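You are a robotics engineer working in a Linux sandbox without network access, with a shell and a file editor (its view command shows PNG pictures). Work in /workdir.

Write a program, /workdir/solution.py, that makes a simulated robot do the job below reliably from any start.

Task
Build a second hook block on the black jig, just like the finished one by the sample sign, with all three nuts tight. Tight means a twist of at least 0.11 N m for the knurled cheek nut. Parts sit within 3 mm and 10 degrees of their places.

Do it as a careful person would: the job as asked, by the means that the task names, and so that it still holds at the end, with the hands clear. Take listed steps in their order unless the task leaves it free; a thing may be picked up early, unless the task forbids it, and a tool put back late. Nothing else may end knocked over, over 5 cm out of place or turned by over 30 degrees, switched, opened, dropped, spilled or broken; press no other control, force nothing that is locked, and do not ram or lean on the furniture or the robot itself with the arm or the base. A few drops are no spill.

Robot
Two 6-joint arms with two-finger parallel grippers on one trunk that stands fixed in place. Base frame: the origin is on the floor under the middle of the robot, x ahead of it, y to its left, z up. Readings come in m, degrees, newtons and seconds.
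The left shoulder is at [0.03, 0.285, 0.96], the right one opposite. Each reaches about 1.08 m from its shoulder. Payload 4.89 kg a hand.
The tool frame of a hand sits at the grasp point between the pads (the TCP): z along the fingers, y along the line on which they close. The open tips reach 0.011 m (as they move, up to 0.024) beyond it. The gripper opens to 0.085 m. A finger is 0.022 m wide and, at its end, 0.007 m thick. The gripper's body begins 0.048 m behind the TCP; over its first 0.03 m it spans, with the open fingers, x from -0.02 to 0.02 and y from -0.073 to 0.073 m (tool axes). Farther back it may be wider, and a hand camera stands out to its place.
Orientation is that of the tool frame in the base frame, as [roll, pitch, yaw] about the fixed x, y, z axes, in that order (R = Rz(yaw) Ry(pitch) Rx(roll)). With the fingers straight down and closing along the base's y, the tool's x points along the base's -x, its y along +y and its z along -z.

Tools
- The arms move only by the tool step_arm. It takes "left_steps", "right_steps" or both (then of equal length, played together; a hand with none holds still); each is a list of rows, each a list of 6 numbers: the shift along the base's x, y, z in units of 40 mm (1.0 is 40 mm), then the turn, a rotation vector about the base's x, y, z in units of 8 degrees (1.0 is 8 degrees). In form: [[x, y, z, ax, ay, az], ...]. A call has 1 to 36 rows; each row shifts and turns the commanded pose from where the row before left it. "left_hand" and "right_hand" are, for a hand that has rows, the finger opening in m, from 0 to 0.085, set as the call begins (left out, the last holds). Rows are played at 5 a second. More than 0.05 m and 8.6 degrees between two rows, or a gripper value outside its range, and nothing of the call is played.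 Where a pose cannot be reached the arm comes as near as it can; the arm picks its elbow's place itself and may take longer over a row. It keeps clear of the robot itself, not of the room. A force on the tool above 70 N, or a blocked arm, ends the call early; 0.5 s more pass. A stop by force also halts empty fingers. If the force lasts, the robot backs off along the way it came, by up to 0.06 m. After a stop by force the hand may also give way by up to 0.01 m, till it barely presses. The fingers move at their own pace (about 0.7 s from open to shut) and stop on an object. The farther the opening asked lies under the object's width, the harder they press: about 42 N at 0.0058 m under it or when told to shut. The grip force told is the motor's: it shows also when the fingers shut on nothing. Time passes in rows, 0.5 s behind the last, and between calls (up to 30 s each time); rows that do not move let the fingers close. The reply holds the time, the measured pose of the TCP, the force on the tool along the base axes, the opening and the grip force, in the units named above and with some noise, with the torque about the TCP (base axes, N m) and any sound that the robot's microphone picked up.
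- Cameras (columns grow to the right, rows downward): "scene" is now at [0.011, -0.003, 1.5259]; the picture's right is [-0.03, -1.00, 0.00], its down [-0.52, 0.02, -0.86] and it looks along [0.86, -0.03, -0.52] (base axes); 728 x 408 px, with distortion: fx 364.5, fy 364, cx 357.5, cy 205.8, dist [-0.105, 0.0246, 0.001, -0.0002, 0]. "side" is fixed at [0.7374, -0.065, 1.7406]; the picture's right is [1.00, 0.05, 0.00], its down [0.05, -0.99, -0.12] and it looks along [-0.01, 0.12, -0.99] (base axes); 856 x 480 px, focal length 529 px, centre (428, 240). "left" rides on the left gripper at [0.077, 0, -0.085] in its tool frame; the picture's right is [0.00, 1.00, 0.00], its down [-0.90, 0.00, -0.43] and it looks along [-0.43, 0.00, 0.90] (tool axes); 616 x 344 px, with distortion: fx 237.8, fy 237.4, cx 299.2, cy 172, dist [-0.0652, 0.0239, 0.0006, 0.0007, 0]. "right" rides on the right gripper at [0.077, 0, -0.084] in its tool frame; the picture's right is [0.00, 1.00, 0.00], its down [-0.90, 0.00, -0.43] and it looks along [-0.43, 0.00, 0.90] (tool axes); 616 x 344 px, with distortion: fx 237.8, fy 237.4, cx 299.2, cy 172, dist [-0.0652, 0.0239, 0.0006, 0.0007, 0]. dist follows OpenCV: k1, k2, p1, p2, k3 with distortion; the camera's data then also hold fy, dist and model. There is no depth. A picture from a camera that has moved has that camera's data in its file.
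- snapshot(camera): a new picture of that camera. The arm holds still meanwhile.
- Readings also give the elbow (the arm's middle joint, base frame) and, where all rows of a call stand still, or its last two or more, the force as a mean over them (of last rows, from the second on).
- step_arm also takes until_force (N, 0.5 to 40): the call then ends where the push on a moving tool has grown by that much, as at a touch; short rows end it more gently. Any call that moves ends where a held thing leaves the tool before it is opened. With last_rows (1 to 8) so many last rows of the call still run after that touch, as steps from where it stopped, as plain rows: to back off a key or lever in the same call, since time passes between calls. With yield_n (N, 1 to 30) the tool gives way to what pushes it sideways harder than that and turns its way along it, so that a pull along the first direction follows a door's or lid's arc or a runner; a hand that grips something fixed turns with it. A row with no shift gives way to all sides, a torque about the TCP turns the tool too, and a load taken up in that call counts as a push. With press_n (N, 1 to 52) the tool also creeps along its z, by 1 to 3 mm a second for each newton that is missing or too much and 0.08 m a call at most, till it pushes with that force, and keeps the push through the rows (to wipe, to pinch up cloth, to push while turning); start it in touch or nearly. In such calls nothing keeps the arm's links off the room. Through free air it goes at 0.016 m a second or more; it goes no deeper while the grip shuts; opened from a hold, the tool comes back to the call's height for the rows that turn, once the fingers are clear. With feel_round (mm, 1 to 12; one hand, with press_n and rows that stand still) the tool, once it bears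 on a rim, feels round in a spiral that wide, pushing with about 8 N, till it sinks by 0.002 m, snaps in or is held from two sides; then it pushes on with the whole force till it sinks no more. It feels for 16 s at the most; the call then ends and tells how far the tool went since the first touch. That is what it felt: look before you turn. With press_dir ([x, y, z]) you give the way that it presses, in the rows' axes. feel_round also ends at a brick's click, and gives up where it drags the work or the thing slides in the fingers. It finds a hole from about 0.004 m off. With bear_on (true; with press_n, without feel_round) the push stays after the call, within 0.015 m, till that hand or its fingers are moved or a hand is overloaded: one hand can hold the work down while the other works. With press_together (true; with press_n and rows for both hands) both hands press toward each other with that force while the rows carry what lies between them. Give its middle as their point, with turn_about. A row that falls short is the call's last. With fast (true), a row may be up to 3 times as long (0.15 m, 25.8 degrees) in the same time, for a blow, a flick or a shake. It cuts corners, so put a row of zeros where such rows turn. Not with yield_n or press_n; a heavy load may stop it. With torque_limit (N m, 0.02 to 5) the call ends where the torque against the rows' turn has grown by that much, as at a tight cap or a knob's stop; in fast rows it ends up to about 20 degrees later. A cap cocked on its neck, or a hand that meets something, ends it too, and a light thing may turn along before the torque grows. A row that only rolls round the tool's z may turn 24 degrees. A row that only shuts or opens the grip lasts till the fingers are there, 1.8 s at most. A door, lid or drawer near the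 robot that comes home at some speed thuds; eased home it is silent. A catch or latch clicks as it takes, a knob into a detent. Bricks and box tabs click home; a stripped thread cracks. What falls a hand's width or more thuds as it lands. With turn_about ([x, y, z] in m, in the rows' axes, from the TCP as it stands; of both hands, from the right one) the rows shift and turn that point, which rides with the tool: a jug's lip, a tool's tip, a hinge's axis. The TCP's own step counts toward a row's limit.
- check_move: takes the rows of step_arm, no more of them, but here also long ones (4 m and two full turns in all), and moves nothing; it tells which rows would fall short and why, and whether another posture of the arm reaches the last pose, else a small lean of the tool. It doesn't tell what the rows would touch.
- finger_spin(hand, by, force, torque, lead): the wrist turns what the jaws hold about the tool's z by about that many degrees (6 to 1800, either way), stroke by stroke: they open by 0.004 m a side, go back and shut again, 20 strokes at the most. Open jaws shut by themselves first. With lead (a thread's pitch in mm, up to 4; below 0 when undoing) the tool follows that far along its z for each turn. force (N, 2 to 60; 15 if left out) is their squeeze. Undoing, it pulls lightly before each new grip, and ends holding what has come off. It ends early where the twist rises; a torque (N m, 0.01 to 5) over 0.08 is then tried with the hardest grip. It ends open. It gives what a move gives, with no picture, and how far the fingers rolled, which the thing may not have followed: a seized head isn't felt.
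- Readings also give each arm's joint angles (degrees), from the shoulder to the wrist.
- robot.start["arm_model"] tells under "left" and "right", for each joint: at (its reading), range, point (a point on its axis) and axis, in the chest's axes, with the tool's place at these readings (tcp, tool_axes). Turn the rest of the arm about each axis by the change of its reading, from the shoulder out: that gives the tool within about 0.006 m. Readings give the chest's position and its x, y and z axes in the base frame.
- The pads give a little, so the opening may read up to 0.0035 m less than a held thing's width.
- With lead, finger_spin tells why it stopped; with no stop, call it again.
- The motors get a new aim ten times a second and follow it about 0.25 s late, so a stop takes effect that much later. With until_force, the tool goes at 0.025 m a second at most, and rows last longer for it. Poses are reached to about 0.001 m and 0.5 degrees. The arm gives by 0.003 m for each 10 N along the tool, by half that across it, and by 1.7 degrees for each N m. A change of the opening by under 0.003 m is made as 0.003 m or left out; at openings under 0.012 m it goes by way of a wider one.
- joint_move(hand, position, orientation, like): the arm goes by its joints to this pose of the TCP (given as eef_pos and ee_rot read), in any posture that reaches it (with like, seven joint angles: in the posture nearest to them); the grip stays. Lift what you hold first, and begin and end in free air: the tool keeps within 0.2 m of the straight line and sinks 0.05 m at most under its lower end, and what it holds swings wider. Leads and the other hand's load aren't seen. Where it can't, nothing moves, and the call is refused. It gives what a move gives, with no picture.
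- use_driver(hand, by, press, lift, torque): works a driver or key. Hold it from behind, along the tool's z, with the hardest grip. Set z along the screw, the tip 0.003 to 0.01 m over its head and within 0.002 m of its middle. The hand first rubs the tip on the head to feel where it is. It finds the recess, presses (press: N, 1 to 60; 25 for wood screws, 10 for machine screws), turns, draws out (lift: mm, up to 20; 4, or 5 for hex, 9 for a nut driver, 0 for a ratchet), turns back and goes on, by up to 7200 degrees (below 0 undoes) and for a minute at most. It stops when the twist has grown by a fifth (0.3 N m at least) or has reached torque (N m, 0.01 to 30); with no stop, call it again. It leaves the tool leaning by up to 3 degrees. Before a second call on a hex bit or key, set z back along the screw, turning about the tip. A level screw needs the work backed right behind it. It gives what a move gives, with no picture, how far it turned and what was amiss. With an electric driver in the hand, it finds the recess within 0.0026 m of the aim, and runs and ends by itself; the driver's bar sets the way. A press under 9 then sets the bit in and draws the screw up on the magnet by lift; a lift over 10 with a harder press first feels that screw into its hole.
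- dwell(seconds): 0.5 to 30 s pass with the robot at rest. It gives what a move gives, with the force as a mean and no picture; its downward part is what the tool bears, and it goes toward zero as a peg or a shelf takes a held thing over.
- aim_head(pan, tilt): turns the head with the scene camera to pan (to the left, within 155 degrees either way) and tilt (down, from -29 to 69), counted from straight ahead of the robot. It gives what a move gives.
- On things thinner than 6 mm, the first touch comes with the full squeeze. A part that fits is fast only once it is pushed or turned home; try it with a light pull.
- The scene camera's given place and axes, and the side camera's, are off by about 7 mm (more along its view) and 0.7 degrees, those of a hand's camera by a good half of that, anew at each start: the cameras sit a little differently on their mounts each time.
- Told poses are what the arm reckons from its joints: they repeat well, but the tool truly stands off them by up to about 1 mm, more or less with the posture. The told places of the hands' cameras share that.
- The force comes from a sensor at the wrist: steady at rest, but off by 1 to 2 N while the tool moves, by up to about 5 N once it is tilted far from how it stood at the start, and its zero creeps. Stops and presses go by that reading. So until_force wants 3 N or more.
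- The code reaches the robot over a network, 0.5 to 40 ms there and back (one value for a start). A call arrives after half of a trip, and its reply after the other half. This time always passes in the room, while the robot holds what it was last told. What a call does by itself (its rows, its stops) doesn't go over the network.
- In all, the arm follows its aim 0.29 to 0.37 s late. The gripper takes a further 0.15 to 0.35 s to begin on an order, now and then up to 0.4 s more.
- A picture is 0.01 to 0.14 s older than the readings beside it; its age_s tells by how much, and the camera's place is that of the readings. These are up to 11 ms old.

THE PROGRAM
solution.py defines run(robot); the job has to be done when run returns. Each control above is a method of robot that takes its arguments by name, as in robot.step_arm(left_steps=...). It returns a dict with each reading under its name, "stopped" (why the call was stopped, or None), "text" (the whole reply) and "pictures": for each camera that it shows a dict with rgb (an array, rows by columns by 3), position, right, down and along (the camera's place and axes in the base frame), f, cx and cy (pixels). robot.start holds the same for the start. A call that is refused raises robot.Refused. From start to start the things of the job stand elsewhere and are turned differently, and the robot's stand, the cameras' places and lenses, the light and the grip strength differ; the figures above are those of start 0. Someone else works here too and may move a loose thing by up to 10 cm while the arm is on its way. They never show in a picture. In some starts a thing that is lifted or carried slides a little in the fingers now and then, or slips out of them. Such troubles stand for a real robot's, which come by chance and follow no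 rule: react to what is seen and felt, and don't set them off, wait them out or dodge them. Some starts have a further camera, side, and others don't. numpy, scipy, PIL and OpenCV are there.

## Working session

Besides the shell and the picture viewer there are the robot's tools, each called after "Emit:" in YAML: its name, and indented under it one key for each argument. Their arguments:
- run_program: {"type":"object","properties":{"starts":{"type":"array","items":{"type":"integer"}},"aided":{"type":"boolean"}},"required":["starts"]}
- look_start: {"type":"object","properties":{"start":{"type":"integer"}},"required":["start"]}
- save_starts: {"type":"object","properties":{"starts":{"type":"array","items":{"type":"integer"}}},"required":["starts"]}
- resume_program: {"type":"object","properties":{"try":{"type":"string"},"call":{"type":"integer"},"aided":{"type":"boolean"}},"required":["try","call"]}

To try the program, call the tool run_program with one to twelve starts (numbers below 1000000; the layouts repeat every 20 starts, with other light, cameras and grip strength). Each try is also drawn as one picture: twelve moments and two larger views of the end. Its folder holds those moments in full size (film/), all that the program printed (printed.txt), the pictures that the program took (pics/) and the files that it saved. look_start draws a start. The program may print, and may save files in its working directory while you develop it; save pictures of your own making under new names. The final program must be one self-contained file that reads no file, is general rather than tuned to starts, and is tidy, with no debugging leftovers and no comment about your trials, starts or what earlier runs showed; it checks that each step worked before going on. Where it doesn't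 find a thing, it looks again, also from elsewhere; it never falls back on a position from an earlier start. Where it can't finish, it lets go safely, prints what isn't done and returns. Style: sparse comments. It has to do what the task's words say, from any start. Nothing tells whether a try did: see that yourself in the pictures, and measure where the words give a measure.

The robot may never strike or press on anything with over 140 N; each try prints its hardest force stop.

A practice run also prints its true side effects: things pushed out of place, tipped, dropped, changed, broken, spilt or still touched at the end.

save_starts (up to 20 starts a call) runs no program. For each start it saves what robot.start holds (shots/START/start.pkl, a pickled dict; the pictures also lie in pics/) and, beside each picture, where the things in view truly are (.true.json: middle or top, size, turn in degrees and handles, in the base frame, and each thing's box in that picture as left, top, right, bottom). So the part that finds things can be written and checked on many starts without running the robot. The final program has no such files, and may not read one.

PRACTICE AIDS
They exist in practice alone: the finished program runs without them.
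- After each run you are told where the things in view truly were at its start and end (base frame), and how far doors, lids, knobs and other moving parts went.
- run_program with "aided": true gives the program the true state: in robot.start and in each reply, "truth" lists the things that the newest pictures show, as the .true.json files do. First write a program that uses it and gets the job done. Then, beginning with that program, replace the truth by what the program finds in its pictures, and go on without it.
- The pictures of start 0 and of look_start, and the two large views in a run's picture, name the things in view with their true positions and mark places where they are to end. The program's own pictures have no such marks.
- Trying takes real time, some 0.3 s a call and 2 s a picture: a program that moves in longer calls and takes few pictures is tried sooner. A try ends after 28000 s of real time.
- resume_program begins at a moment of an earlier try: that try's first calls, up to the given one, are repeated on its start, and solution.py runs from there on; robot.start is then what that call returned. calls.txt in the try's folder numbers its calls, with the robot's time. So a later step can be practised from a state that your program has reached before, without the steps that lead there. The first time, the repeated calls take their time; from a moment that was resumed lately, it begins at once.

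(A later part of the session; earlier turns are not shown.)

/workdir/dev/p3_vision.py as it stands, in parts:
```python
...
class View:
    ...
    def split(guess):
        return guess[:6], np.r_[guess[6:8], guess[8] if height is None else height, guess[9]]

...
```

View /workdir/runs/049_start301/film.png

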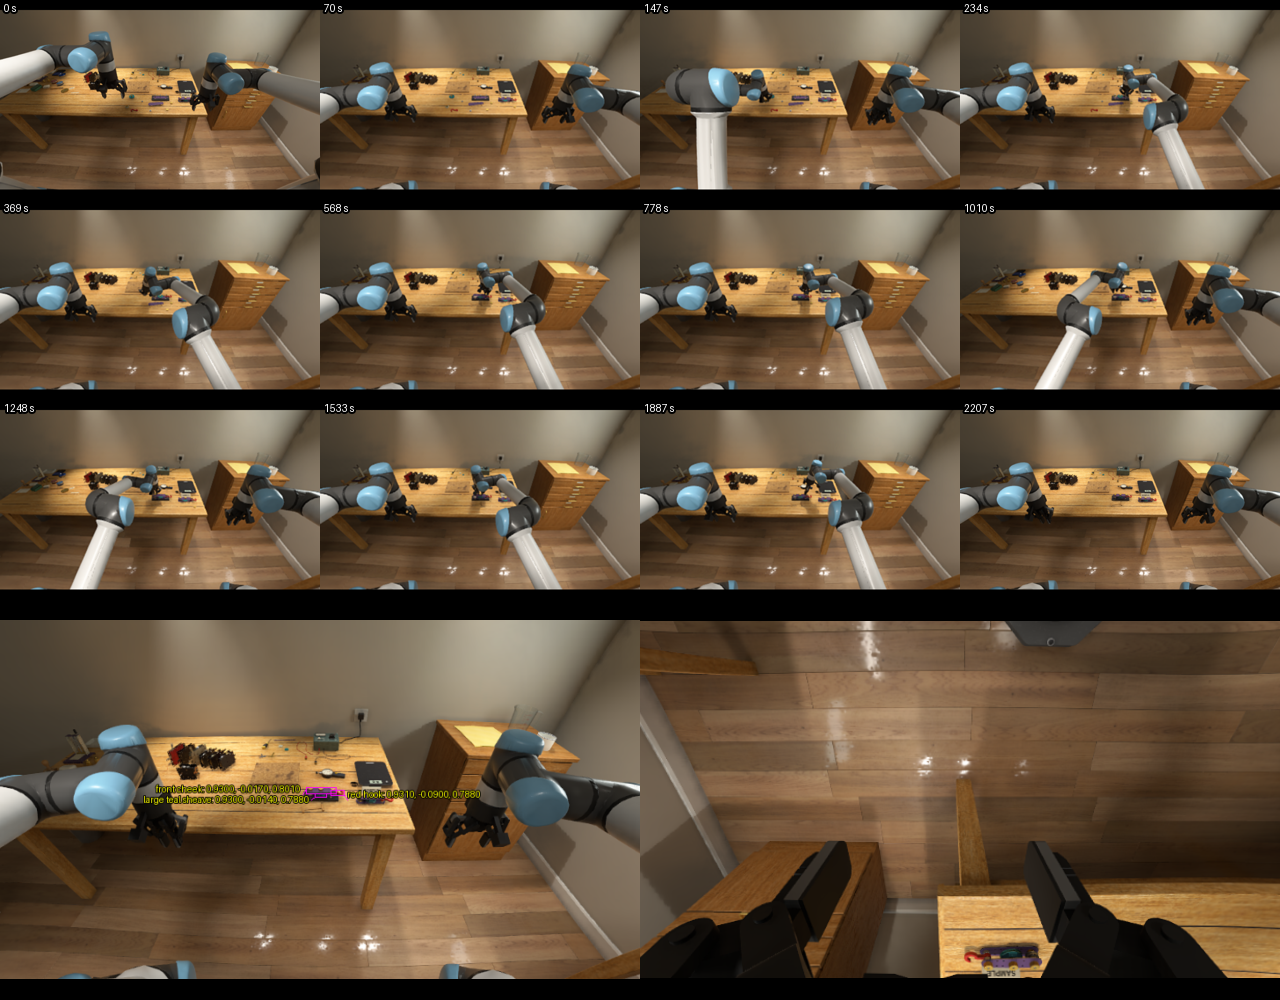

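```bash
cd /workdir; python3 - <<'E'
from PIL import Image, ImageDraw
import glob
ds=sorted(glob.glob('/workdir/runs/049_*'))
W,H=616,344
M=Image.new('RGB',(W*3,H*4))
for i,d in enumerate(ds):
    f=sorted(glob.glob(d+'/pics/*.png')+glob.glob(d+'/pics/*.jpg'),key=lambda p:int(p.split('/')[-1].split('_')[0]))[-1]
    im=Image.open(f).convert('RGB').resize((W,H)); ImageDraw.Draw(im).text((4,4),d[-3:]+' '+f.split('/')[-1],fill='yellow')
    M.paste(im,(i%3*W,i//3*H))
M.save('view/end049.png')
E
```

```text
(no output)
```

View /workdir/view/end049.png

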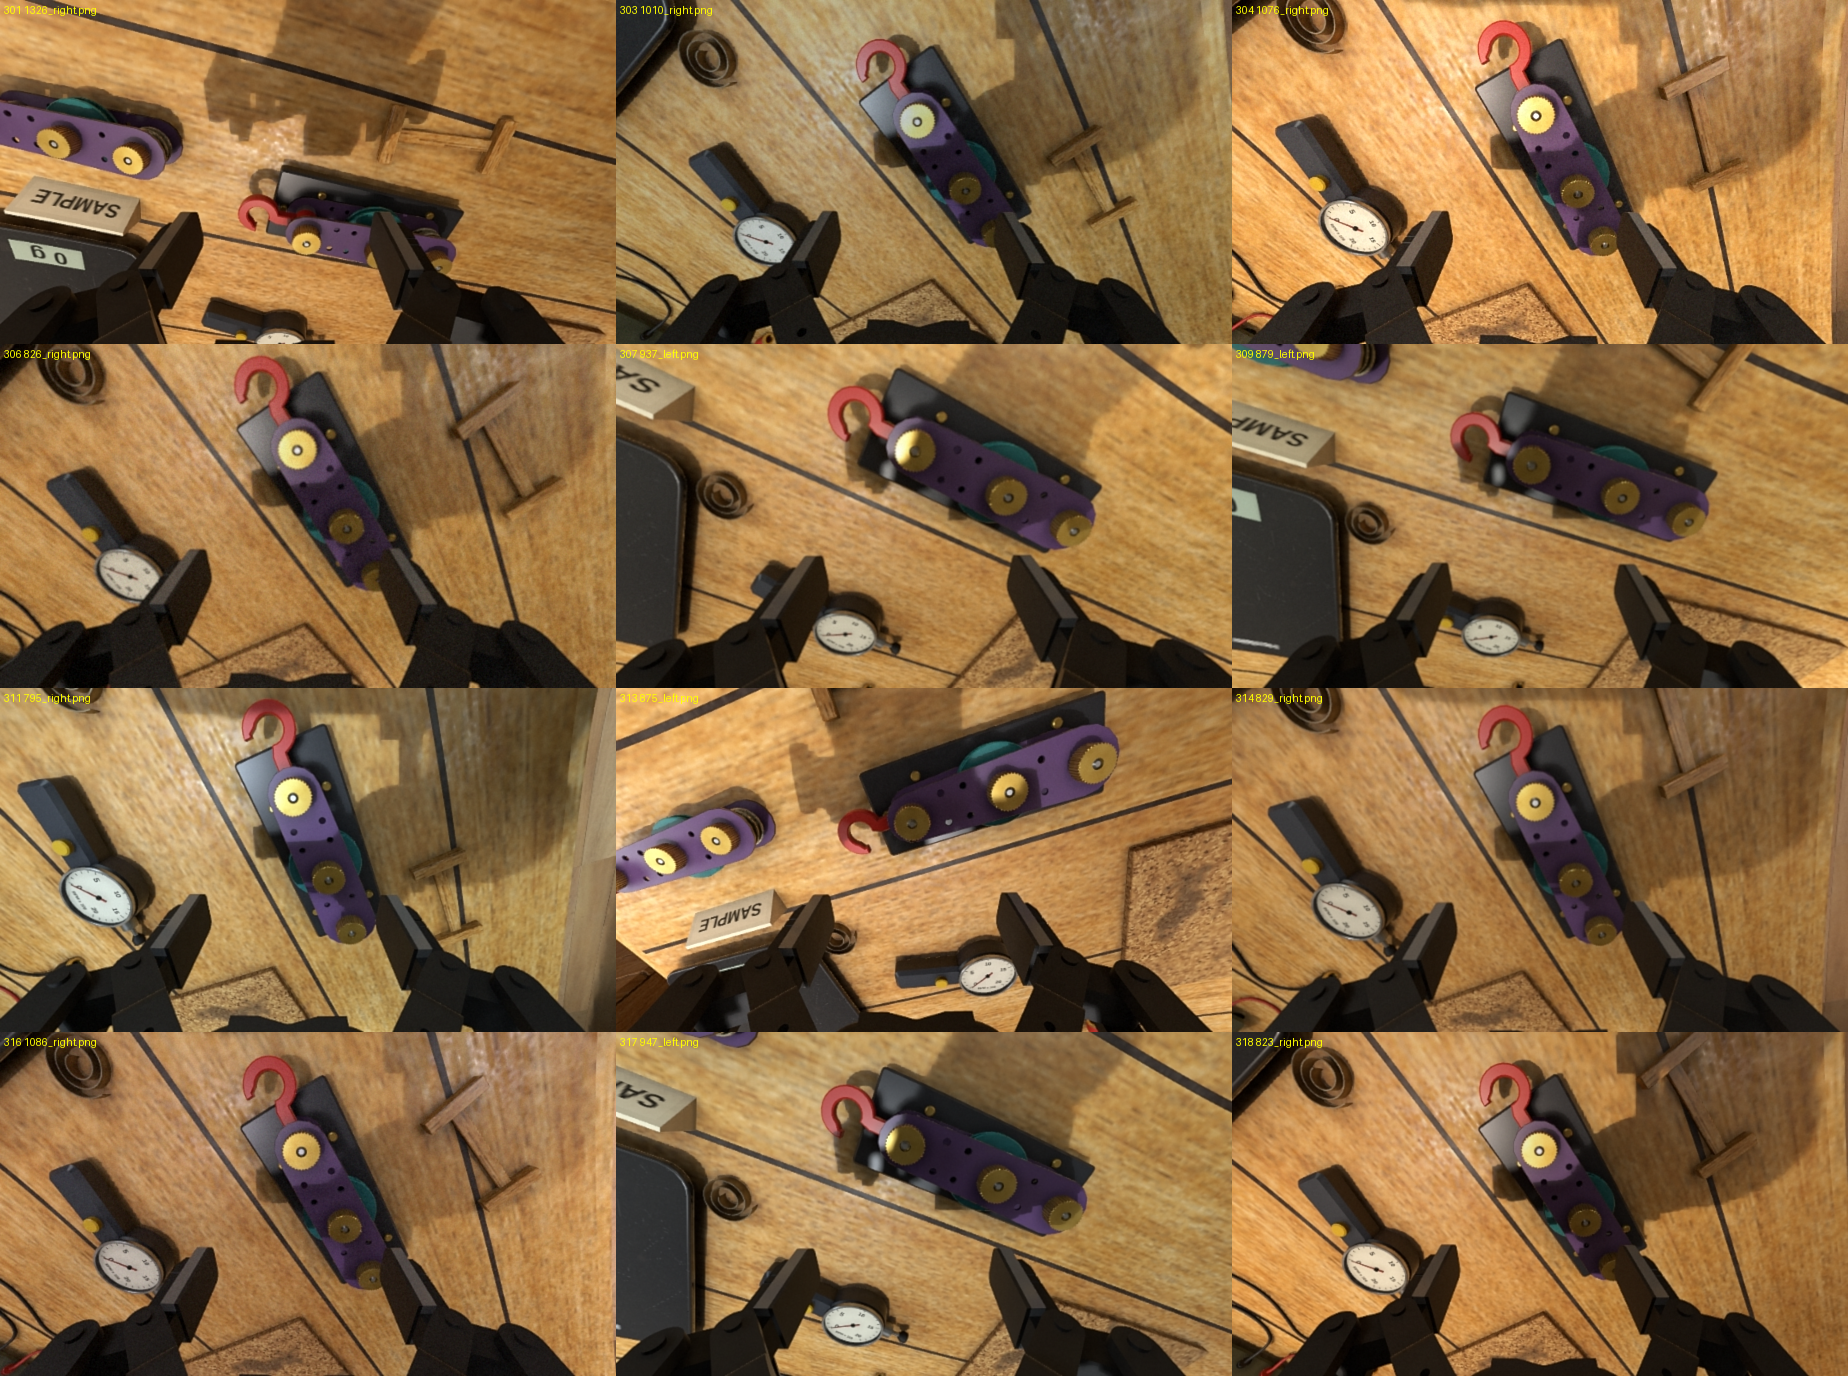

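Emit:
run_program:
  starts: [300,302,305,308,310,312,315,319]

```text
start 300: the program ran to its end; ended at 1552 s after 825 calls; force stops 0; side effects: none; picture: runs/050_start300/film.png
truly, at the start (base frame, m): small cream sheave middle [0.853, 0.284, 0.772], turned -164.0 degrees; large teal sheave middle [0.905, 0.078, 0.772], turned 29.0 degrees; hook spacer middle [0.801, 0.146, 0.764], turned -151.0 degrees; red hook middle [0.733, 0.145, 0.764], turned 73.0 degrees; hook spacer middle [0.822, 0.185, 0.764], turned -27.0 degrees; front cheek middle [0.784, -0.004, 0.77], turned -73.0 degrees; knurled cheek nut middle [0.874, -0.188, 0.765], turned -73.0 degrees; knurled cheek nut middle [0.769, -0.205, 0.765], turned 35.0 degrees; knurled cheek nut middle [0.76, -0.282, 0.765], turned -33.0 degrees; finished hook block middle [0.855, -0.309, 0.779], turned -90.0 degrees; cheek rest middle [0.785, -0.008, 0.764], turned -73.0 degrees; sample sign middle [0.925, -0.305, 0.773], turned -90.0 degrees; pinned back cheek middle [0.88, -0.066, 0.793], turned -90.0 degrees; iron assembly jig middle [0.88, -0.066, 0.769], turned -90.0 degrees
truly, at the end (base frame, m): small cream sheave middle [0.88, -0.017, 0.788], turned -163.0 degrees; large teal sheave middle [0.881, -0.063, 0.788], turned 2.0 degrees; hook spacer middle [0.882, -0.117, 0.78], turned 180.0 degrees; red hook middle [0.883, -0.138, 0.788], turned -88.0 degrees; hook spacer middle [0.882, -0.117, 0.796], turned 18.0 degrees; front cheek middle [0.882, -0.065, 0.801], turned -89.0 degrees; knurled cheek nut middle [0.881, -0.063, 0.807], turned 118.0 degrees; knurled cheek nut middle [0.88, -0.017, 0.807], turned -86.0 degrees; knurled cheek nut middle [0.882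, -0.117, 0.807], turned 89.0 degrees
truly, parts that move: zero button slides from 0 (shut) to 3 (open) mm: -0 at the start, -0 to -0 on the way, -0 at the end; tachometer spindle turns from 0 (shut) to 360 (open) degrees: -0 at the start, -0 to -0 on the way, -0 at the end; tachometer pointer turns from 0 (shut) to 270 (open) degrees: 0 at the start, 0 to 0 on the way, 0 at the end; kitchen scale tare button slides from 0 (shut) to 2 (open) mm: -0 at the start, -0 to -0 on the way, -0 at the end; smooth black clockwork motor winding square turns from 0 (shut) to -360 (open) degrees: 0 at the start, 0 to 0 on the way, 0 at the end; electric motor reversing lever turns from 0 (shut) to 28 (open) degrees: 0 at the start, 0 to 0 on the way, 0 at the end; outer terminal nut turns from 0 (shut) to 360 (open) degrees: -0 at the start, -0 to -0 on the way, -0 at the end; inner terminal nut turns from 0 (shut) to 360 (open) degrees: -0 at the start, -0 to -0 on the way, -0 at the end
Trying again: a part slipped from the fingers
The hook block is built: hook end nut stands 0.13 N m, wide end nut stands 0.13 N m, middle nut stands 0.13 N m

start 302: the program ran to its end; ended at 1561 s after 868 calls; force stops 0; side effects: none; picture: runs/050_start302/film.png
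truly, at the start (base frame, m): small cream sheave middle [0.864, 0.046, 0.772], turned -130.0 degrees; large teal sheave middle [0.93, 0.079, 0.772], turned -91.0 degrees; hook spacer middle [0.95, 0.184, 0.764], turned 36.0 degrees; red hook middle [0.873, 0.143, 0.764], turned -19.0 degrees; hook spacer middle [0.94, 0.24, 0.764], turned -100.0 degrees; front cheek middle [0.743, 0.078, 0.77], turned -114.0 degrees; knurled cheek nut middle [0.646, -0.015, 0.765], turned 73.0 degrees; knurled cheek nut middle [0.676, -0.151, 0.765], turned -152.0 degrees; knurled cheek nut middle [0.55, -0.063, 0.765], turned -163.0 degrees; finished hook block middle [0.563, -0.222, 0.779], turned -135.0 degrees; sample sign middle [0.615, -0.269, 0.773], turned -135.0 degrees; kitchen scale tare button middle [0.597, -0.371, 0.779], slid to -0.0 (shut 0.0, open 0.002); broken mainspring middle [0.709, -0.254, 0.764], turned -135.0 degrees; kitchen scale middle [0.697, -0.392, 0.769], turned -135.0 degrees; pinned back cheek middle [0.752, -0.068, 0.793], turned -135.0 degrees; zero button middle [0.817, -0.244, 0.783], slid to -0.0 (shut 0.0, open 0.003)
truly, at the end (base frame, m): small cream sheave middle [0.786, -0.034, 0.788], turned 69.0 degrees; large teal sheave middle [0.754, -0.067, 0.788], turned -102.0 degrees; hook spacer middle [0.716, -0.105, 0.796], turned 84.0 degrees; red hook middle [0.702, -0.121, 0.788], turned -133.0 degrees; hook spacer middle [0.716, -0.106, 0.78], turned -86.0 degrees; front cheek middle [0.752, -0.068, 0.801], turned -134.0 degrees; knurled cheek nut middle [0.786, -0.034, 0.808], turned 74.0 degrees; knurled cheek nut middle [0.754, -0.067, 0.808], turned 180.0 degrees; knurled cheek nut middle [0.716, -0.105, 0.807], turned 41.0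 degrees; kitchen scale tare button middle [0.597, -0.371, 0.779], slid to -0.0 (shut 0.0, open 0.002); finished hook block middle [0.563, -0.222, 0.779], turned -135.0 degrees; sample sign middle [0.615, -0.269, 0.773], turned -135.0 degrees; kitchen scale middle [0.697, -0.392, 0.769], turned -135.0 degrees; broken mainspring middle [0.709, -0.254, 0.764], turned -135.0 degrees
truly, parts that move: kitchen scale tare button slides from 0 (shut) to 2 (open) mm: -0 at the start, -0 to -0 on the way, -0 at the end; zero button slides from 0 (shut) to 3 (open) mm: -0 at the start, -0 to -0 on the way, -0 at the end; tachometer spindle turns from 0 (shut) to 360 (open) degrees: -0 at the start, -0 to -0 on the way, -0 at the end; tachometer pointer turns from 0 (shut) to 270 (open) degrees: 0 at the start, 0 to 0 on the way, 0 at the end; electric motor reversing lever turns from 0 (shut) to 28 (open) degrees: 0 at the start, 0 to 0 on the way, 0 at the end
Trying again: a part slipped from the fingers
Trying again: the teal sheave has slid in the fingers
Trying again: a part slipped from the fingers
Trying again: a part slipped from the fingers
The hook block is built: hook end nut stands 0.13 N m, wide end nut stands 0.13 N m, middle nut stands 0.13 N m

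start 305: the program ran to its end; ended at 1394 s after 772 calls; force stops 0; side effects: none; picture: runs/050_start305/film.png
truly, at the start (base frame, m): small cream sheave middle [0.902, 0.102, 0.772], turned -121.0 degrees; large teal sheave middle [0.91, 0.204, 0.772], turned -10.0 degrees; hook spacer middle [0.455, -0.11, 0.764], turned -48.0 degrees; red hook middle [0.818, 0.082, 0.764], turned -161.0 degrees; hook spacer middle [0.824, 0.169, 0.764], turned -37.0 degrees; front cheek middle [0.615, 0.017, 0.77], turned -141.0 degrees; knurled cheek nut middle [0.561, -0.103, 0.765], turned 142.0 degrees; knurled cheek nut middle [0.524, -0.033, 0.765], turned -169.0 degrees; knurled cheek nut middle [0.414, -0.164, 0.765], turned -5.0 degrees; cheek rest middle [0.612, 0.015, 0.764], turned -141.0 degrees; finished hook block middle [0.492, -0.222, 0.779], turned -135.0 degrees; sample sign middle [0.544, -0.269, 0.773], turned -135.0 degrees; kitchen scale tare button middle [0.526, -0.371, 0.779], slid to -0.0 (shut 0.0, open 0.002); broken mainspring middle [0.639, -0.254, 0.764], turned -135.0 degrees; pinned back cheek middle [0.682, -0.068, 0.793], turned -135.0 degrees; iron assembly jig middle [0.682, -0.068, 0.769], turned -135.0 degrees
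truly, at the end (base frame, m): small cream sheave middle [0.715, -0.033, 0.788], turned -120.0 degrees; large teal sheave middle [0.683, -0.066, 0.788], turned 5.0 degrees; hook spacer middle [0.646, -0.105, 0.78], turned -39.0 degrees; red hook middle [0.631, -0.121, 0.788], turned -133.0 degrees; hook spacer middle [0.645, -0.105, 0.796], turned 11.0 degrees; front cheek middle [0.682, -0.067, 0.801], turned -134.0 degrees; knurled cheek nut middle [0.683, -0.066, 0.807], turned 20.0 degrees; knurled cheek nut middle [0.715, -0.033, 0.807], turned 70.0 degrees; knurled cheek nut middle [0.646, -0.105, 0.807], turned 109.0 degrees; kitchen scale tare button middle [0.526, -0.371, 0.779], slid to -0.0 (shut 0.0, open 0.002); sample sign middle [0.544, -0.269, 0.773], turned -135.0 degrees; finished hook block middle [0.492, -0.222, 0.779], turned -135.0 degrees; kitchen scale middle [0.626, -0.392, 0.769], turned -135.0 degrees; broken mainspring middle [0.639, -0.254, 0.764], turned -135.0 degrees; zero button middle [0.746, -0.244, 0.783], slid to -0.0 (shut 0.0, open 0.003); hand tachometer middle [0.763, -0.233, 0.772], turned 33.0 degrees
truly, parts that move: kitchen scale tare button slides from 0 (shut) to 2 (open) mm: -0 at the start, -0 to -0 on the way, -0 at the end; zero button slides from 0 (shut) to 3 (open) mm: -0 at the start, -0 to -0 on the way, -0 at the end; tachometer spindle turns from 0 (shut) to 360 (open) degrees: -0 at the start, -0 to -0 on the way, -0 at the end; tachometer pointer turns from 0 (shut) to 270 (open) degrees: 0 at the start, 0 to 0 on the way, 0 at the end; smooth black clockwork motor winding square turns from 0 (shut) to -360 (open) degrees: 0 at the start, 0 to 0 on the way, 0 at the end
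The hook block is built: hook end nut stands 0.13 N m, wide end nut stands 0.13 N m, middle nut stands 0.13 N m

start 308: the program ran to its end; ended at 1884 s after 1079 calls; force stops 0; side effects: none; picture: runs/050_start308/film.png
truly, at the start (base frame, m): small cream sheave middle [0.794, 0.216, 0.772], turned 170.0 degrees; large teal sheave middle [0.747, 0.143, 0.772], turned 127.0 degrees; hook spacer middle [0.877, 0.174, 0.764], turned 123.0 degrees; red hook middle [0.69, 0.291, 0.764], turned -109.0 degrees; hook spacer middle [0.735, 0.21, 0.764], turned -135.0 degrees; front cheek middle [0.749, -0.003, 0.77], turned -85.0 degrees; knurled cheek nut middle [0.724, -0.104, 0.765], turned 177.0 degrees; knurled cheek nut middle [0.692, -0.174, 0.765], turned -52.0 degrees; knurled cheek nut middle [0.669, -0.238, 0.765], turned -39.0 degrees; cheek rest middle [0.75, -0.007, 0.764], turned -85.0 degrees; finished hook block middle [0.805, -0.259, 0.779], turned -90.0 degrees; pinned back cheek middle [0.83, -0.016, 0.793], turned -90.0 degrees; iron assembly jig middle [0.83, -0.016, 0.769], turned -90.0 degrees; cork work board middle [1.02, 0.215, 0.764], turned -89.0 degrees
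truly, at the end (base frame, m): small cream sheave middle [0.83, 0.033, 0.788], turned 138.0 degrees; large teal sheave middle [0.83, -0.013, 0.788], turned 96.0 degrees; hook spacer middle [0.83, -0.067, 0.78], turned 93.0 degrees; red hook middle [0.83, -0.089, 0.788], turned -90.0 degrees; hook spacer middle [0.83, -0.068, 0.796], turned 148.0 degrees; front cheek middle [0.83, -0.015, 0.801], turned -90.0 degrees; knurled cheek nut middle [0.83, -0.067, 0.807], turned -38.0 degrees; knurled cheek nut middle [0.83, -0.013, 0.807], turned 91.0 degrees; knurled cheek nut middle [0.83, 0.033, 0.807], turned 150.0 degrees
truly, parts that move: zero button slides from 0 (shut) to 3 (open) mm: -0 at the start, -0 to -0 on the way, -0 at the end; tachometer spindle turns from 0 (shut) to 360 (open) degrees: -0 at the start, -0 to -0 on the way, -0 at the end; tachometer pointer turns from 0 (shut) to 270 (open) degrees: 0 at the start, 0 to 0 on the way, 0 at the end; kitchen scale tare button slides from 0 (shut) to 2 (open) mm: -0 at the start, -0 to -0 on the way, -0 at the end; smooth black clockwork motor winding square turns from 0 (shut) to -360 (open) degrees: 0 at the start, 0 to 0 on the way, 0 at the end; electric motor reversing lever turns from 0 (shut) to 28 (open) degrees: 0 at the start, 0 to 0 on the way, 0 at the end; smooth black clockwork motor drive shaft turns from 0 (shut) to 360 (open) degrees: 0 at the start, 0 to 0 on the way, 0 at the end
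Trying again: a part slipped from the fingers
Trying again: the bench was not felt where it was seen
Trying again: a part slipped from the fingers
The hook block is built: hook end nut stands 0.11 N m, wide end nut stands 0.11 N m, middle nut stands 0.11 N m

start 310: the program ran to its end; ended at 1491 s after 838 calls; force stops 0; side effects: none; picture: runs/050_start310/film.png
truly, at the start (base frame, m): small cream sheave middle [0.831, 0.03, 0.772], turned -5.0 degrees; large teal sheave middle [0.865, 0.104, 0.772], turned -114.0 degrees; hook spacer middle [0.764, 0.127, 0.764], turned 148.0 degrees; red hook middle [0.774, 0.191, 0.764], turned 108.0 degrees; hook spacer middle [0.514, -0.029, 0.764], turned 173.0 degrees; front cheek middle [0.64, 0.092, 0.77], turned -151.0 degrees; knurled cheek nut middle [0.581, -0.005, 0.765], turned -101.0 degrees; knurled cheek nut middle [0.625, -0.029, 0.765], turned -69.0 degrees; knurled cheek nut middle [0.462, -0.087, 0.765], turned 13.0 degrees; finished hook block middle [0.528, -0.187, 0.779], turned -135.0 degrees; sample sign middle [0.58, -0.233, 0.773], turned -135.0 degrees; kitchen scale tare button middle [0.561, -0.335, 0.779], slid to -0.0 (shut 0.0, open 0.002); broken mainspring middle [0.674, -0.219, 0.764], turned -135.0 degrees; kitchen scale middle [0.661, -0.357, 0.769], turned -135.0 degrees; cheek rest middle [0.637, 0.09, 0.764], turned -151.0 degrees; zero button middle [0.782, -0.209, 0.783], slid to -0.0 (shut 0.0, open 0.003)
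truly, at the end (base frame, m): small cream sheave middle [0.751, 0.0, 0.788], turned 9.0 degrees; large teal sheave middle [0.718, -0.032, 0.788], turned -100.0 degrees; hook spacer middle [0.679, -0.069, 0.796], turned -170.0 degrees; red hook middle [0.664, -0.084, 0.788], turned -136.0 degrees; hook spacer middle [0.679, -0.07, 0.78], turned 174.0 degrees; front cheek middle [0.716, -0.033, 0.801], turned -136.0 degrees; knurled cheek nut middle [0.679, -0.069, 0.807], turned 114.0 degrees; knurled cheek nut middle [0.751, 0.0, 0.808], turned -68.0 degrees; knurled cheek nut middle [0.718, -0.032, 0.808], turned 12.0 degrees; kitchen scale tare button middle [0.561, -0.335, 0.779], slid to -0.0 (shut 0.0, open 0.002); sample sign middle [0.58, -0.233, 0.773], turned -135.0 degrees; finished hook block middle [0.528, -0.187, 0.779], turned -135.0 degrees; kitchen scale middle [0.661, -0.357, 0.769], turned -135.0 degrees; broken mainspring middle [0.674, -0.219, 0.764], turned -135.0 degrees; cheek rest middle [0.637, 0.09, 0.764], turned -151.0 degrees
truly, parts that move: kitchen scale tare button slides from 0 (shut) to 2 (open) mm: -0 at the start, -0 to -0 on the way, -0 at the end; zero button slides from 0 (shut) to 3 (open) mm: -0 at the start, -0 to -0 on the way, -0 at the end; tachometer spindle turns from 0 (shut) to 360 (open) degrees: -0 at the start, -0 to -0 on the way, -0 at the end; tachometer pointer turns from 0 (shut) to 270 (open) degrees: 0 at the start, 0 to 0 on the way, 0 at the end
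The hook block is built: hook end nut stands 0.13 N m, wide end nut stands 0.13 N m, middle nut stands 0.13 N m

start 312: the program ran to its end; ended at 1874 s after 1074 calls; force stops 0; side effects: none; picture: runs/050_start312/film.png
truly, at the start (base frame, m): small cream sheave middle [0.626, 0.233, 0.772], turned 47.0 degrees; large teal sheave middle [0.869, 0.294, 0.772], turned 46.0 degrees; hook spacer middle [0.774, 0.226, 0.764], turned -102.0 degrees; red hook middle [0.704, 0.367, 0.764], turned -13.0 degrees; hook spacer middle [0.544, 0.052, 0.764], turned -60.0 degrees; front cheek middle [0.626, 0.136, 0.77], turned -133.0 degrees; knurled cheek nut middle [0.518, 0.025, 0.765], turned -151.0 degrees; knurled cheek nut middle [0.493, 0.071, 0.765], turned -88.0 degrees; knurled cheek nut middle [0.419, 0.036, 0.765], turned -33.0 degrees; sample sign middle [0.544, -0.127, 0.773], turned -135.0 degrees; kitchen scale tare button middle [0.526, -0.229, 0.779], slid to -0.0 (shut 0.0, open 0.002); broken mainspring middle [0.639, -0.113, 0.764], turned -135.0 degrees; finished hook block middle [0.492, -0.081, 0.779], turned -135.0 degrees; kitchen scale middle [0.626, -0.251, 0.769], turned -135.0 degrees; zero button middle [0.746, -0.103, 0.783], slid to -0.0 (shut 0.0, open 0.003); hand tachometer middle [0.763, -0.092, 0.772], turned 33.0 degrees
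truly, at the end (base frame, m): small cream sheave middle [0.715, 0.107, 0.788], turned 47.0 degrees; large teal sheave middle [0.683, 0.074, 0.788], turned 62.0 degrees; hook spacer middle [0.645, 0.035, 0.796], turned -56.0 degrees; red hook middle [0.631, 0.02, 0.788], turned -133.0 degrees; hook spacer middle [0.645, 0.036, 0.78], turned -59.0 degrees; front cheek middle [0.681, 0.073, 0.801], turned -134.0 degrees; knurled cheek nut middle [0.715, 0.107, 0.807], turned -69.0 degrees; knurled cheek nut middle [0.645, 0.036, 0.807], turned -108.0 degrees; knurled cheek nut middle [0.683, 0.074, 0.808], turned -31.0 degrees; kitchen scale tare button middle [0.526, -0.229, 0.779], slid to -0.0 (shut 0.0, open 0.002); kitchen scale middle [0.626, -0.251, 0.769], turned -135.0 degrees; sample sign middle [0.544, -0.127, 0.773], turned -135.0 degrees; finished hook block middle [0.492, -0.081, 0.779], turned -135.0 degrees; cheek rest middle [0.623, 0.133, 0.764], turned -133.0 degrees; broken mainspring middle [0.639, -0.113, 0.764], turned -135.0 degrees
truly, parts that move: kitchen scale tare button slides from 0 (shut) to 2 (open) mm: -0 at the start, -0 to -0 on the way, -0 at the end; zero button slides from 0 (shut) to 3 (open) mm: -0 at the start, -0 to -0 on the way, -0 at the end; tachometer spindle turns from 0 (shut) to 360 (open) degrees: -0 at the start, -0 to -0 on the way, -0 at the end; tachometer pointer turns from 0 (shut) to 270 (open) degrees: 0 at the start, 0 to 0 on the way, 0 at the end; electric motor reversing lever turns from 0 (shut) to 28 (open) degrees: 0 at the start, 0 to 0 on the way, 0 at the end; smooth black clockwork motor winding square turns from 0 (shut) to -360 (open) degrees: 0 at the start, 0 to 0 on the way, 0 at the end
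Trying again: the hook was not found
Trying again: the spacer has slid in the fingers
Trying again: the jig is not where it was seen
Trying again: the jig is not where it was seen
The hook block is built: hook end nut stands 0.13 N m, wide end nut stands 0.11 N m, middle nut stands 0.11 N m

start 315: the program ran to its end; ended at 1618 s after 918 calls; force stops 0; side effects: none; picture: runs/050_start315/film.png
truly, at the start (base frame, m): small cream sheave middle [0.736, 0.135, 0.772], turned 132.0 degrees; large teal sheave middle [0.789, 0.258, 0.772], turned -166.0 degrees; hook spacer middle [0.567, -0.057, 0.764], turned 66.0 degrees; red hook middle [0.69, 0.194, 0.764], turned 105.0 degrees; hook spacer middle [0.85, 0.299, 0.764], turned -140.0 degrees; front cheek middle [0.587, 0.11, 0.77], turned -130.0 degrees; knurled cheek nut middle [0.471, 0.0, 0.765], turned 93.0 degrees; knurled cheek nut middle [0.595, -0.095, 0.765], turned -138.0 degrees; knurled cheek nut middle [0.406, -0.089, 0.765], turned 32.0 degrees; finished hook block middle [0.492, -0.151, 0.779], turned -135.0 degrees; sample sign middle [0.544, -0.198, 0.773], turned -135.0 degrees; kitchen scale tare button middle [0.526, -0.3, 0.779], slid to -0.0 (shut 0.0, open 0.002); broken mainspring middle [0.639, -0.183, 0.764], turned -135.0 degrees; kitchen scale middle [0.626, -0.322, 0.769], turned -135.0 degrees; zero button middle [0.746, -0.174, 0.783], slid to -0.0 (shut 0.0, open 0.003); pinned back cheek middle [0.682, 0.003, 0.793], turned -135.0 degrees
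truly, at the end (base frame, m): small cream sheave middle [0.715, 0.036, 0.788], turned 134.0 degrees; large teal sheave middle [0.683, 0.004, 0.788], turned -165.0 degrees; hook spacer middle [0.646, -0.035, 0.78], turned 67.0 degrees; red hook middle [0.632, -0.051, 0.788], turned -131.0 degrees; hook spacer middle [0.645, -0.035, 0.796], turned -75.0 degrees; front cheek middle [0.681, 0.002, 0.801], turned -134.0 degrees; knurled cheek nut middle [0.645, -0.035, 0.807], turned -34.0 degrees; knurled cheek nut middle [0.683, 0.004, 0.808], turned -137.0 degrees; knurled cheek nut middle [0.715, 0.037, 0.808], turned 34.0 degrees; kitchen scale tare button middle [0.526, -0.3, 0.779], slid to -0.0 (shut 0.0, open 0.002); kitchen scale middle [0.626, -0.322, 0.769], turned -135.0 degrees; sample sign middle [0.544, -0.198, 0.773], turned -135.0 degrees; finished hook block middle [0.492, -0.151, 0.779], turned -135.0 degrees; broken mainspring middle [0.639, -0.183, 0.764], turned -135.0 degrees; cheek rest middle [0.585, 0.107, 0.764], turned -130.0 degrees; zero button middle [0.746, -0.174, 0.783], slid to -0.0 (shut 0.0, open 0.003)
truly, parts that move: kitchen scale tare button slides from 0 (shut) to 2 (open) mm: -0 at the start, -0 to -0 on the way, -0 at the end; zero button slides from 0 (shut) to 3 (open) mm: -0 at the start, -0 to -0 on the way, -0 at the end; tachometer spindle turns from 0 (shut) to 360 (open) degrees: -0 at the start, -0 to -0 on the way, -0 at the end; tachometer pointer turns from 0 (shut) to 270 (open) degrees: 0 at the start, 0 to 0 on the way, 0 at the end; electric motor reversing lever turns from 0 (shut) to 28 (open) degrees: 0 at the start, 0 to 0 on the way, 0 at the end; smooth black clockwork motor winding square turns from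 0 (shut) to -360 (open) degrees: 0 at the start, 0 to 0 on the way, 0 at the end
Trying again: the teal sheave is not where it was seen
Trying again: the spacer has slid in the fingers
Trying again: a part slipped from the fingers
The hook block is built: hook end nut stands 0.13 N m, wide end nut stands 0.13 N m, middle nut stands 0.13 N m

start 319: the program ran to its end; ended at 1504 s after 888 calls; force stops 0; side effects: none; picture: runs/050_start319/film.png
truly, at the start (base frame, m): small cream sheave middle [0.563, -0.003, 0.772], turned -86.0 degrees; large teal sheave middle [0.822, 0.232, 0.772], turned 36.0 degrees; hook spacer middle [0.897, 0.224, 0.764], turned 88.0 degrees; red hook middle [0.726, 0.138, 0.764], turned -54.0 degrees; hook spacer middle [0.531, 0.041, 0.764], turned -98.0 degrees; front cheek middle [0.625, 0.089, 0.77], turned -148.0 degrees; knurled cheek nut middle [0.551, 0.104, 0.765], turned 175.0 degrees; knurled cheek nut middle [0.62, -0.117, 0.765], turned 17.0 degrees; knurled cheek nut middle [0.474, -0.067, 0.765], turned 36.0 degrees; broken mainspring middle [0.639, -0.183, 0.764], turned -135.0 degrees; sample sign middle [0.545, -0.198, 0.773], turned -135.0 degrees; zero button middle [0.746, -0.173, 0.783], slid to -0.0 (shut 0.0, open 0.003); finished hook block middle [0.492, -0.151, 0.779], turned -135.0 degrees; kitchen scale tare button middle [0.526, -0.3, 0.779], slid to -0.0 (shut 0.0, open 0.002); kitchen scale middle [0.626, -0.322, 0.769], turned -135.0 degrees; hand tachometer middle [0.763, -0.163, 0.772], turned 33.0 degrees
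truly, at the end (base frame, m): small cream sheave middle [0.715, 0.037, 0.788], turned -88.0 degrees; large teal sheave middle [0.683, 0.004, 0.788], turned 51.0 degrees; hook spacer middle [0.645, -0.035, 0.796], turned 140.0 degrees; red hook middle [0.631, -0.05, 0.788], turned -134.0 degrees; hook spacer middle [0.645, -0.034, 0.78], turned -94.0 degrees; front cheek middle [0.682, 0.002, 0.801], turned -135.0 degrees; knurled cheek nut middle [0.683, 0.004, 0.807], turned 14.0 degrees; knurled cheek nut middle [0.645, -0.034, 0.807], turned 155.0 degrees; knurled cheek nut middle [0.715, 0.037, 0.807], turned -120.0 degrees; kitchen scale tare button middle [0.526, -0.3, 0.779], slid to -0.0 (shut 0.0, open 0.002); kitchen scale middle [0.626, -0.322, 0.769], turned -135.0 degrees; sample sign middle [0.545, -0.198, 0.773], turned -135.0 degrees; finished hook block middle [0.492, -0.151, 0.779], turned -135.0 degrees; broken mainspring middle [0.639, -0.183, 0.764], turned -135.0 degrees; cheek rest middle [0.622, 0.087, 0.764], turned -148.0 degrees; zero button middle [0.746, -0.173, 0.783], slid to -0.0 (shut 0.0, open 0.003)
truly, parts that move: zero button slides from 0 (shut) to 3 (open) mm: -0 at the start, -0 to -0 on the way, -0 at the end; kitchen scale tare button slides from 0 (shut) to 2 (open) mm: -0 at the start, -0 to -0 on the way, -0 at the end; tachometer spindle turns from 0 (shut) to 360 (open) degrees: -0 at the start, -0 to -0 on the way, -0 at the end; tachometer pointer turns from 0 (shut) to 270 (open) degrees: 0 at the start, 0 to 0 on the way, 0 at the end; smooth black clockwork motor winding square turns from 0 (shut) to -360 (open) degrees: 0 at the start, 0 to 0 on the way, 0 at the end; electric motor reversing lever turns from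 0 (shut) to 28 (open) degrees: 0 at the start, 0 to 0 on the way, 0 at the end
The hook block is built: hook end nut stands 0.13 N m, wide end nut stands 0.13 N m, middle nut stands 0.13 N m
```

```bash
cd /workdir; md5sum solution.py dev/old/final_b.py; cat runs/049_*/printed.txt runs/050_*/printed.txt | grep Trying | sort | uniq -c | sort -rn; echo "tries with slips:"; grep -l slipped runs/049_*/printed.txt runs/050_*/printed.txt | wc -l; python3 - <<'E'
from PIL import Image, ImageDraw
import glob
ds=sorted(glob.glob('/workdir/runs/050_*'))
W,H=616,344
M=Image.new('RGB',(W*3,H*3))
for i,d in enumerate(ds):
    f=sorted(glob.glob(d+'/pics/*.png'),key=lambda p:int(p.split('/')[-1].split('_')[0]))[-1]
    im=Image.open(f).convert('RGB').resize((W,H)); ImageDraw.Draw(im).text((4,4),d[-3:]+' '+f.split('/')[-1],fill='yellow')
    M.paste(im,(i%3*W,i//3*H))
M.save('view/end050.png')
E
```

```text
bced03cf5697575345a871f29a0120cd  solution.py
bced03cf5697575345a871f29a0120cd  dev/old/final_b.py
     13 Trying again: a part slipped from the fingers
      3 Trying again: the spacer has slid in the fingers
      2 Trying again: the nut has been moved
      2 Trying again: the jig is not where it was seen
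      1 Trying again: the teal sheave is not where it was seen
      1 Trying again: the teal sheave has slid in the fingers
      1 Trying again: the nut is not where it was seen
      1 Trying again: the hook was not found
      1 Trying again: the hook end nut does not go onto its pin
      1 Trying again: the cream sheave is not where it was seen
      1 Trying again: the bench was not felt where it was seen
tries with slips:
7
```

View /workdir/view/end050.png

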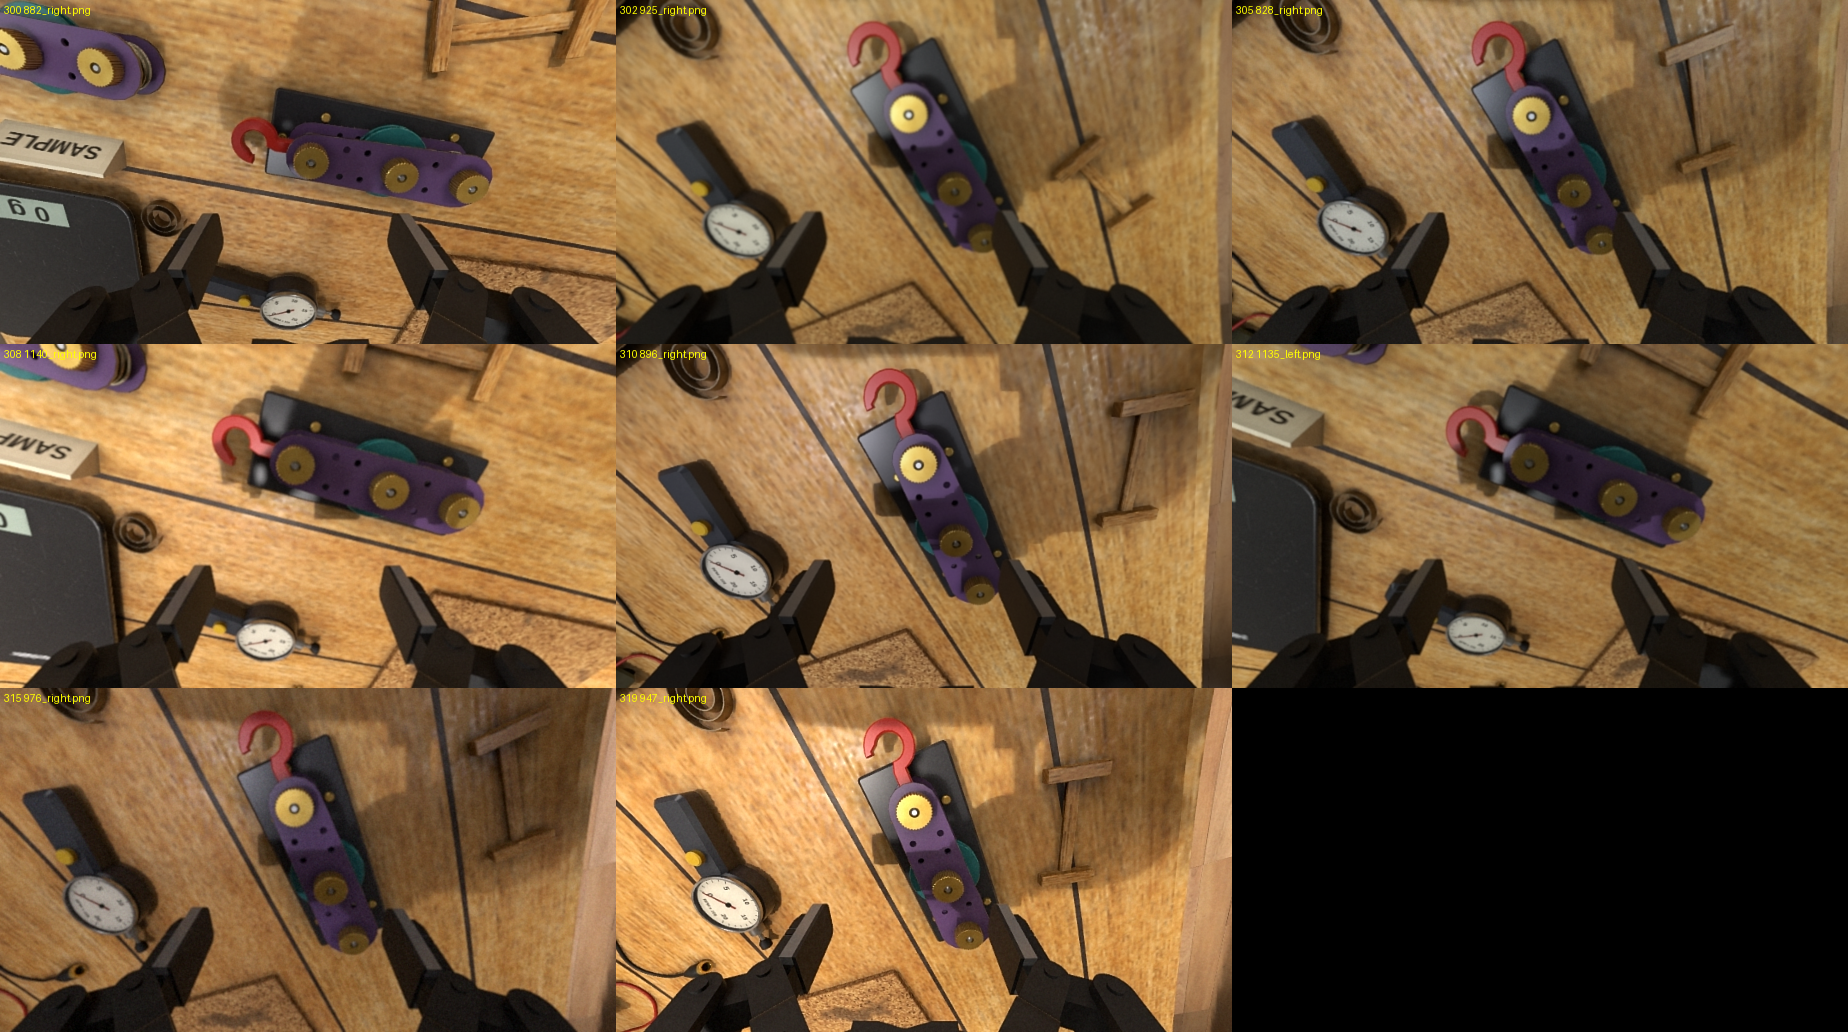

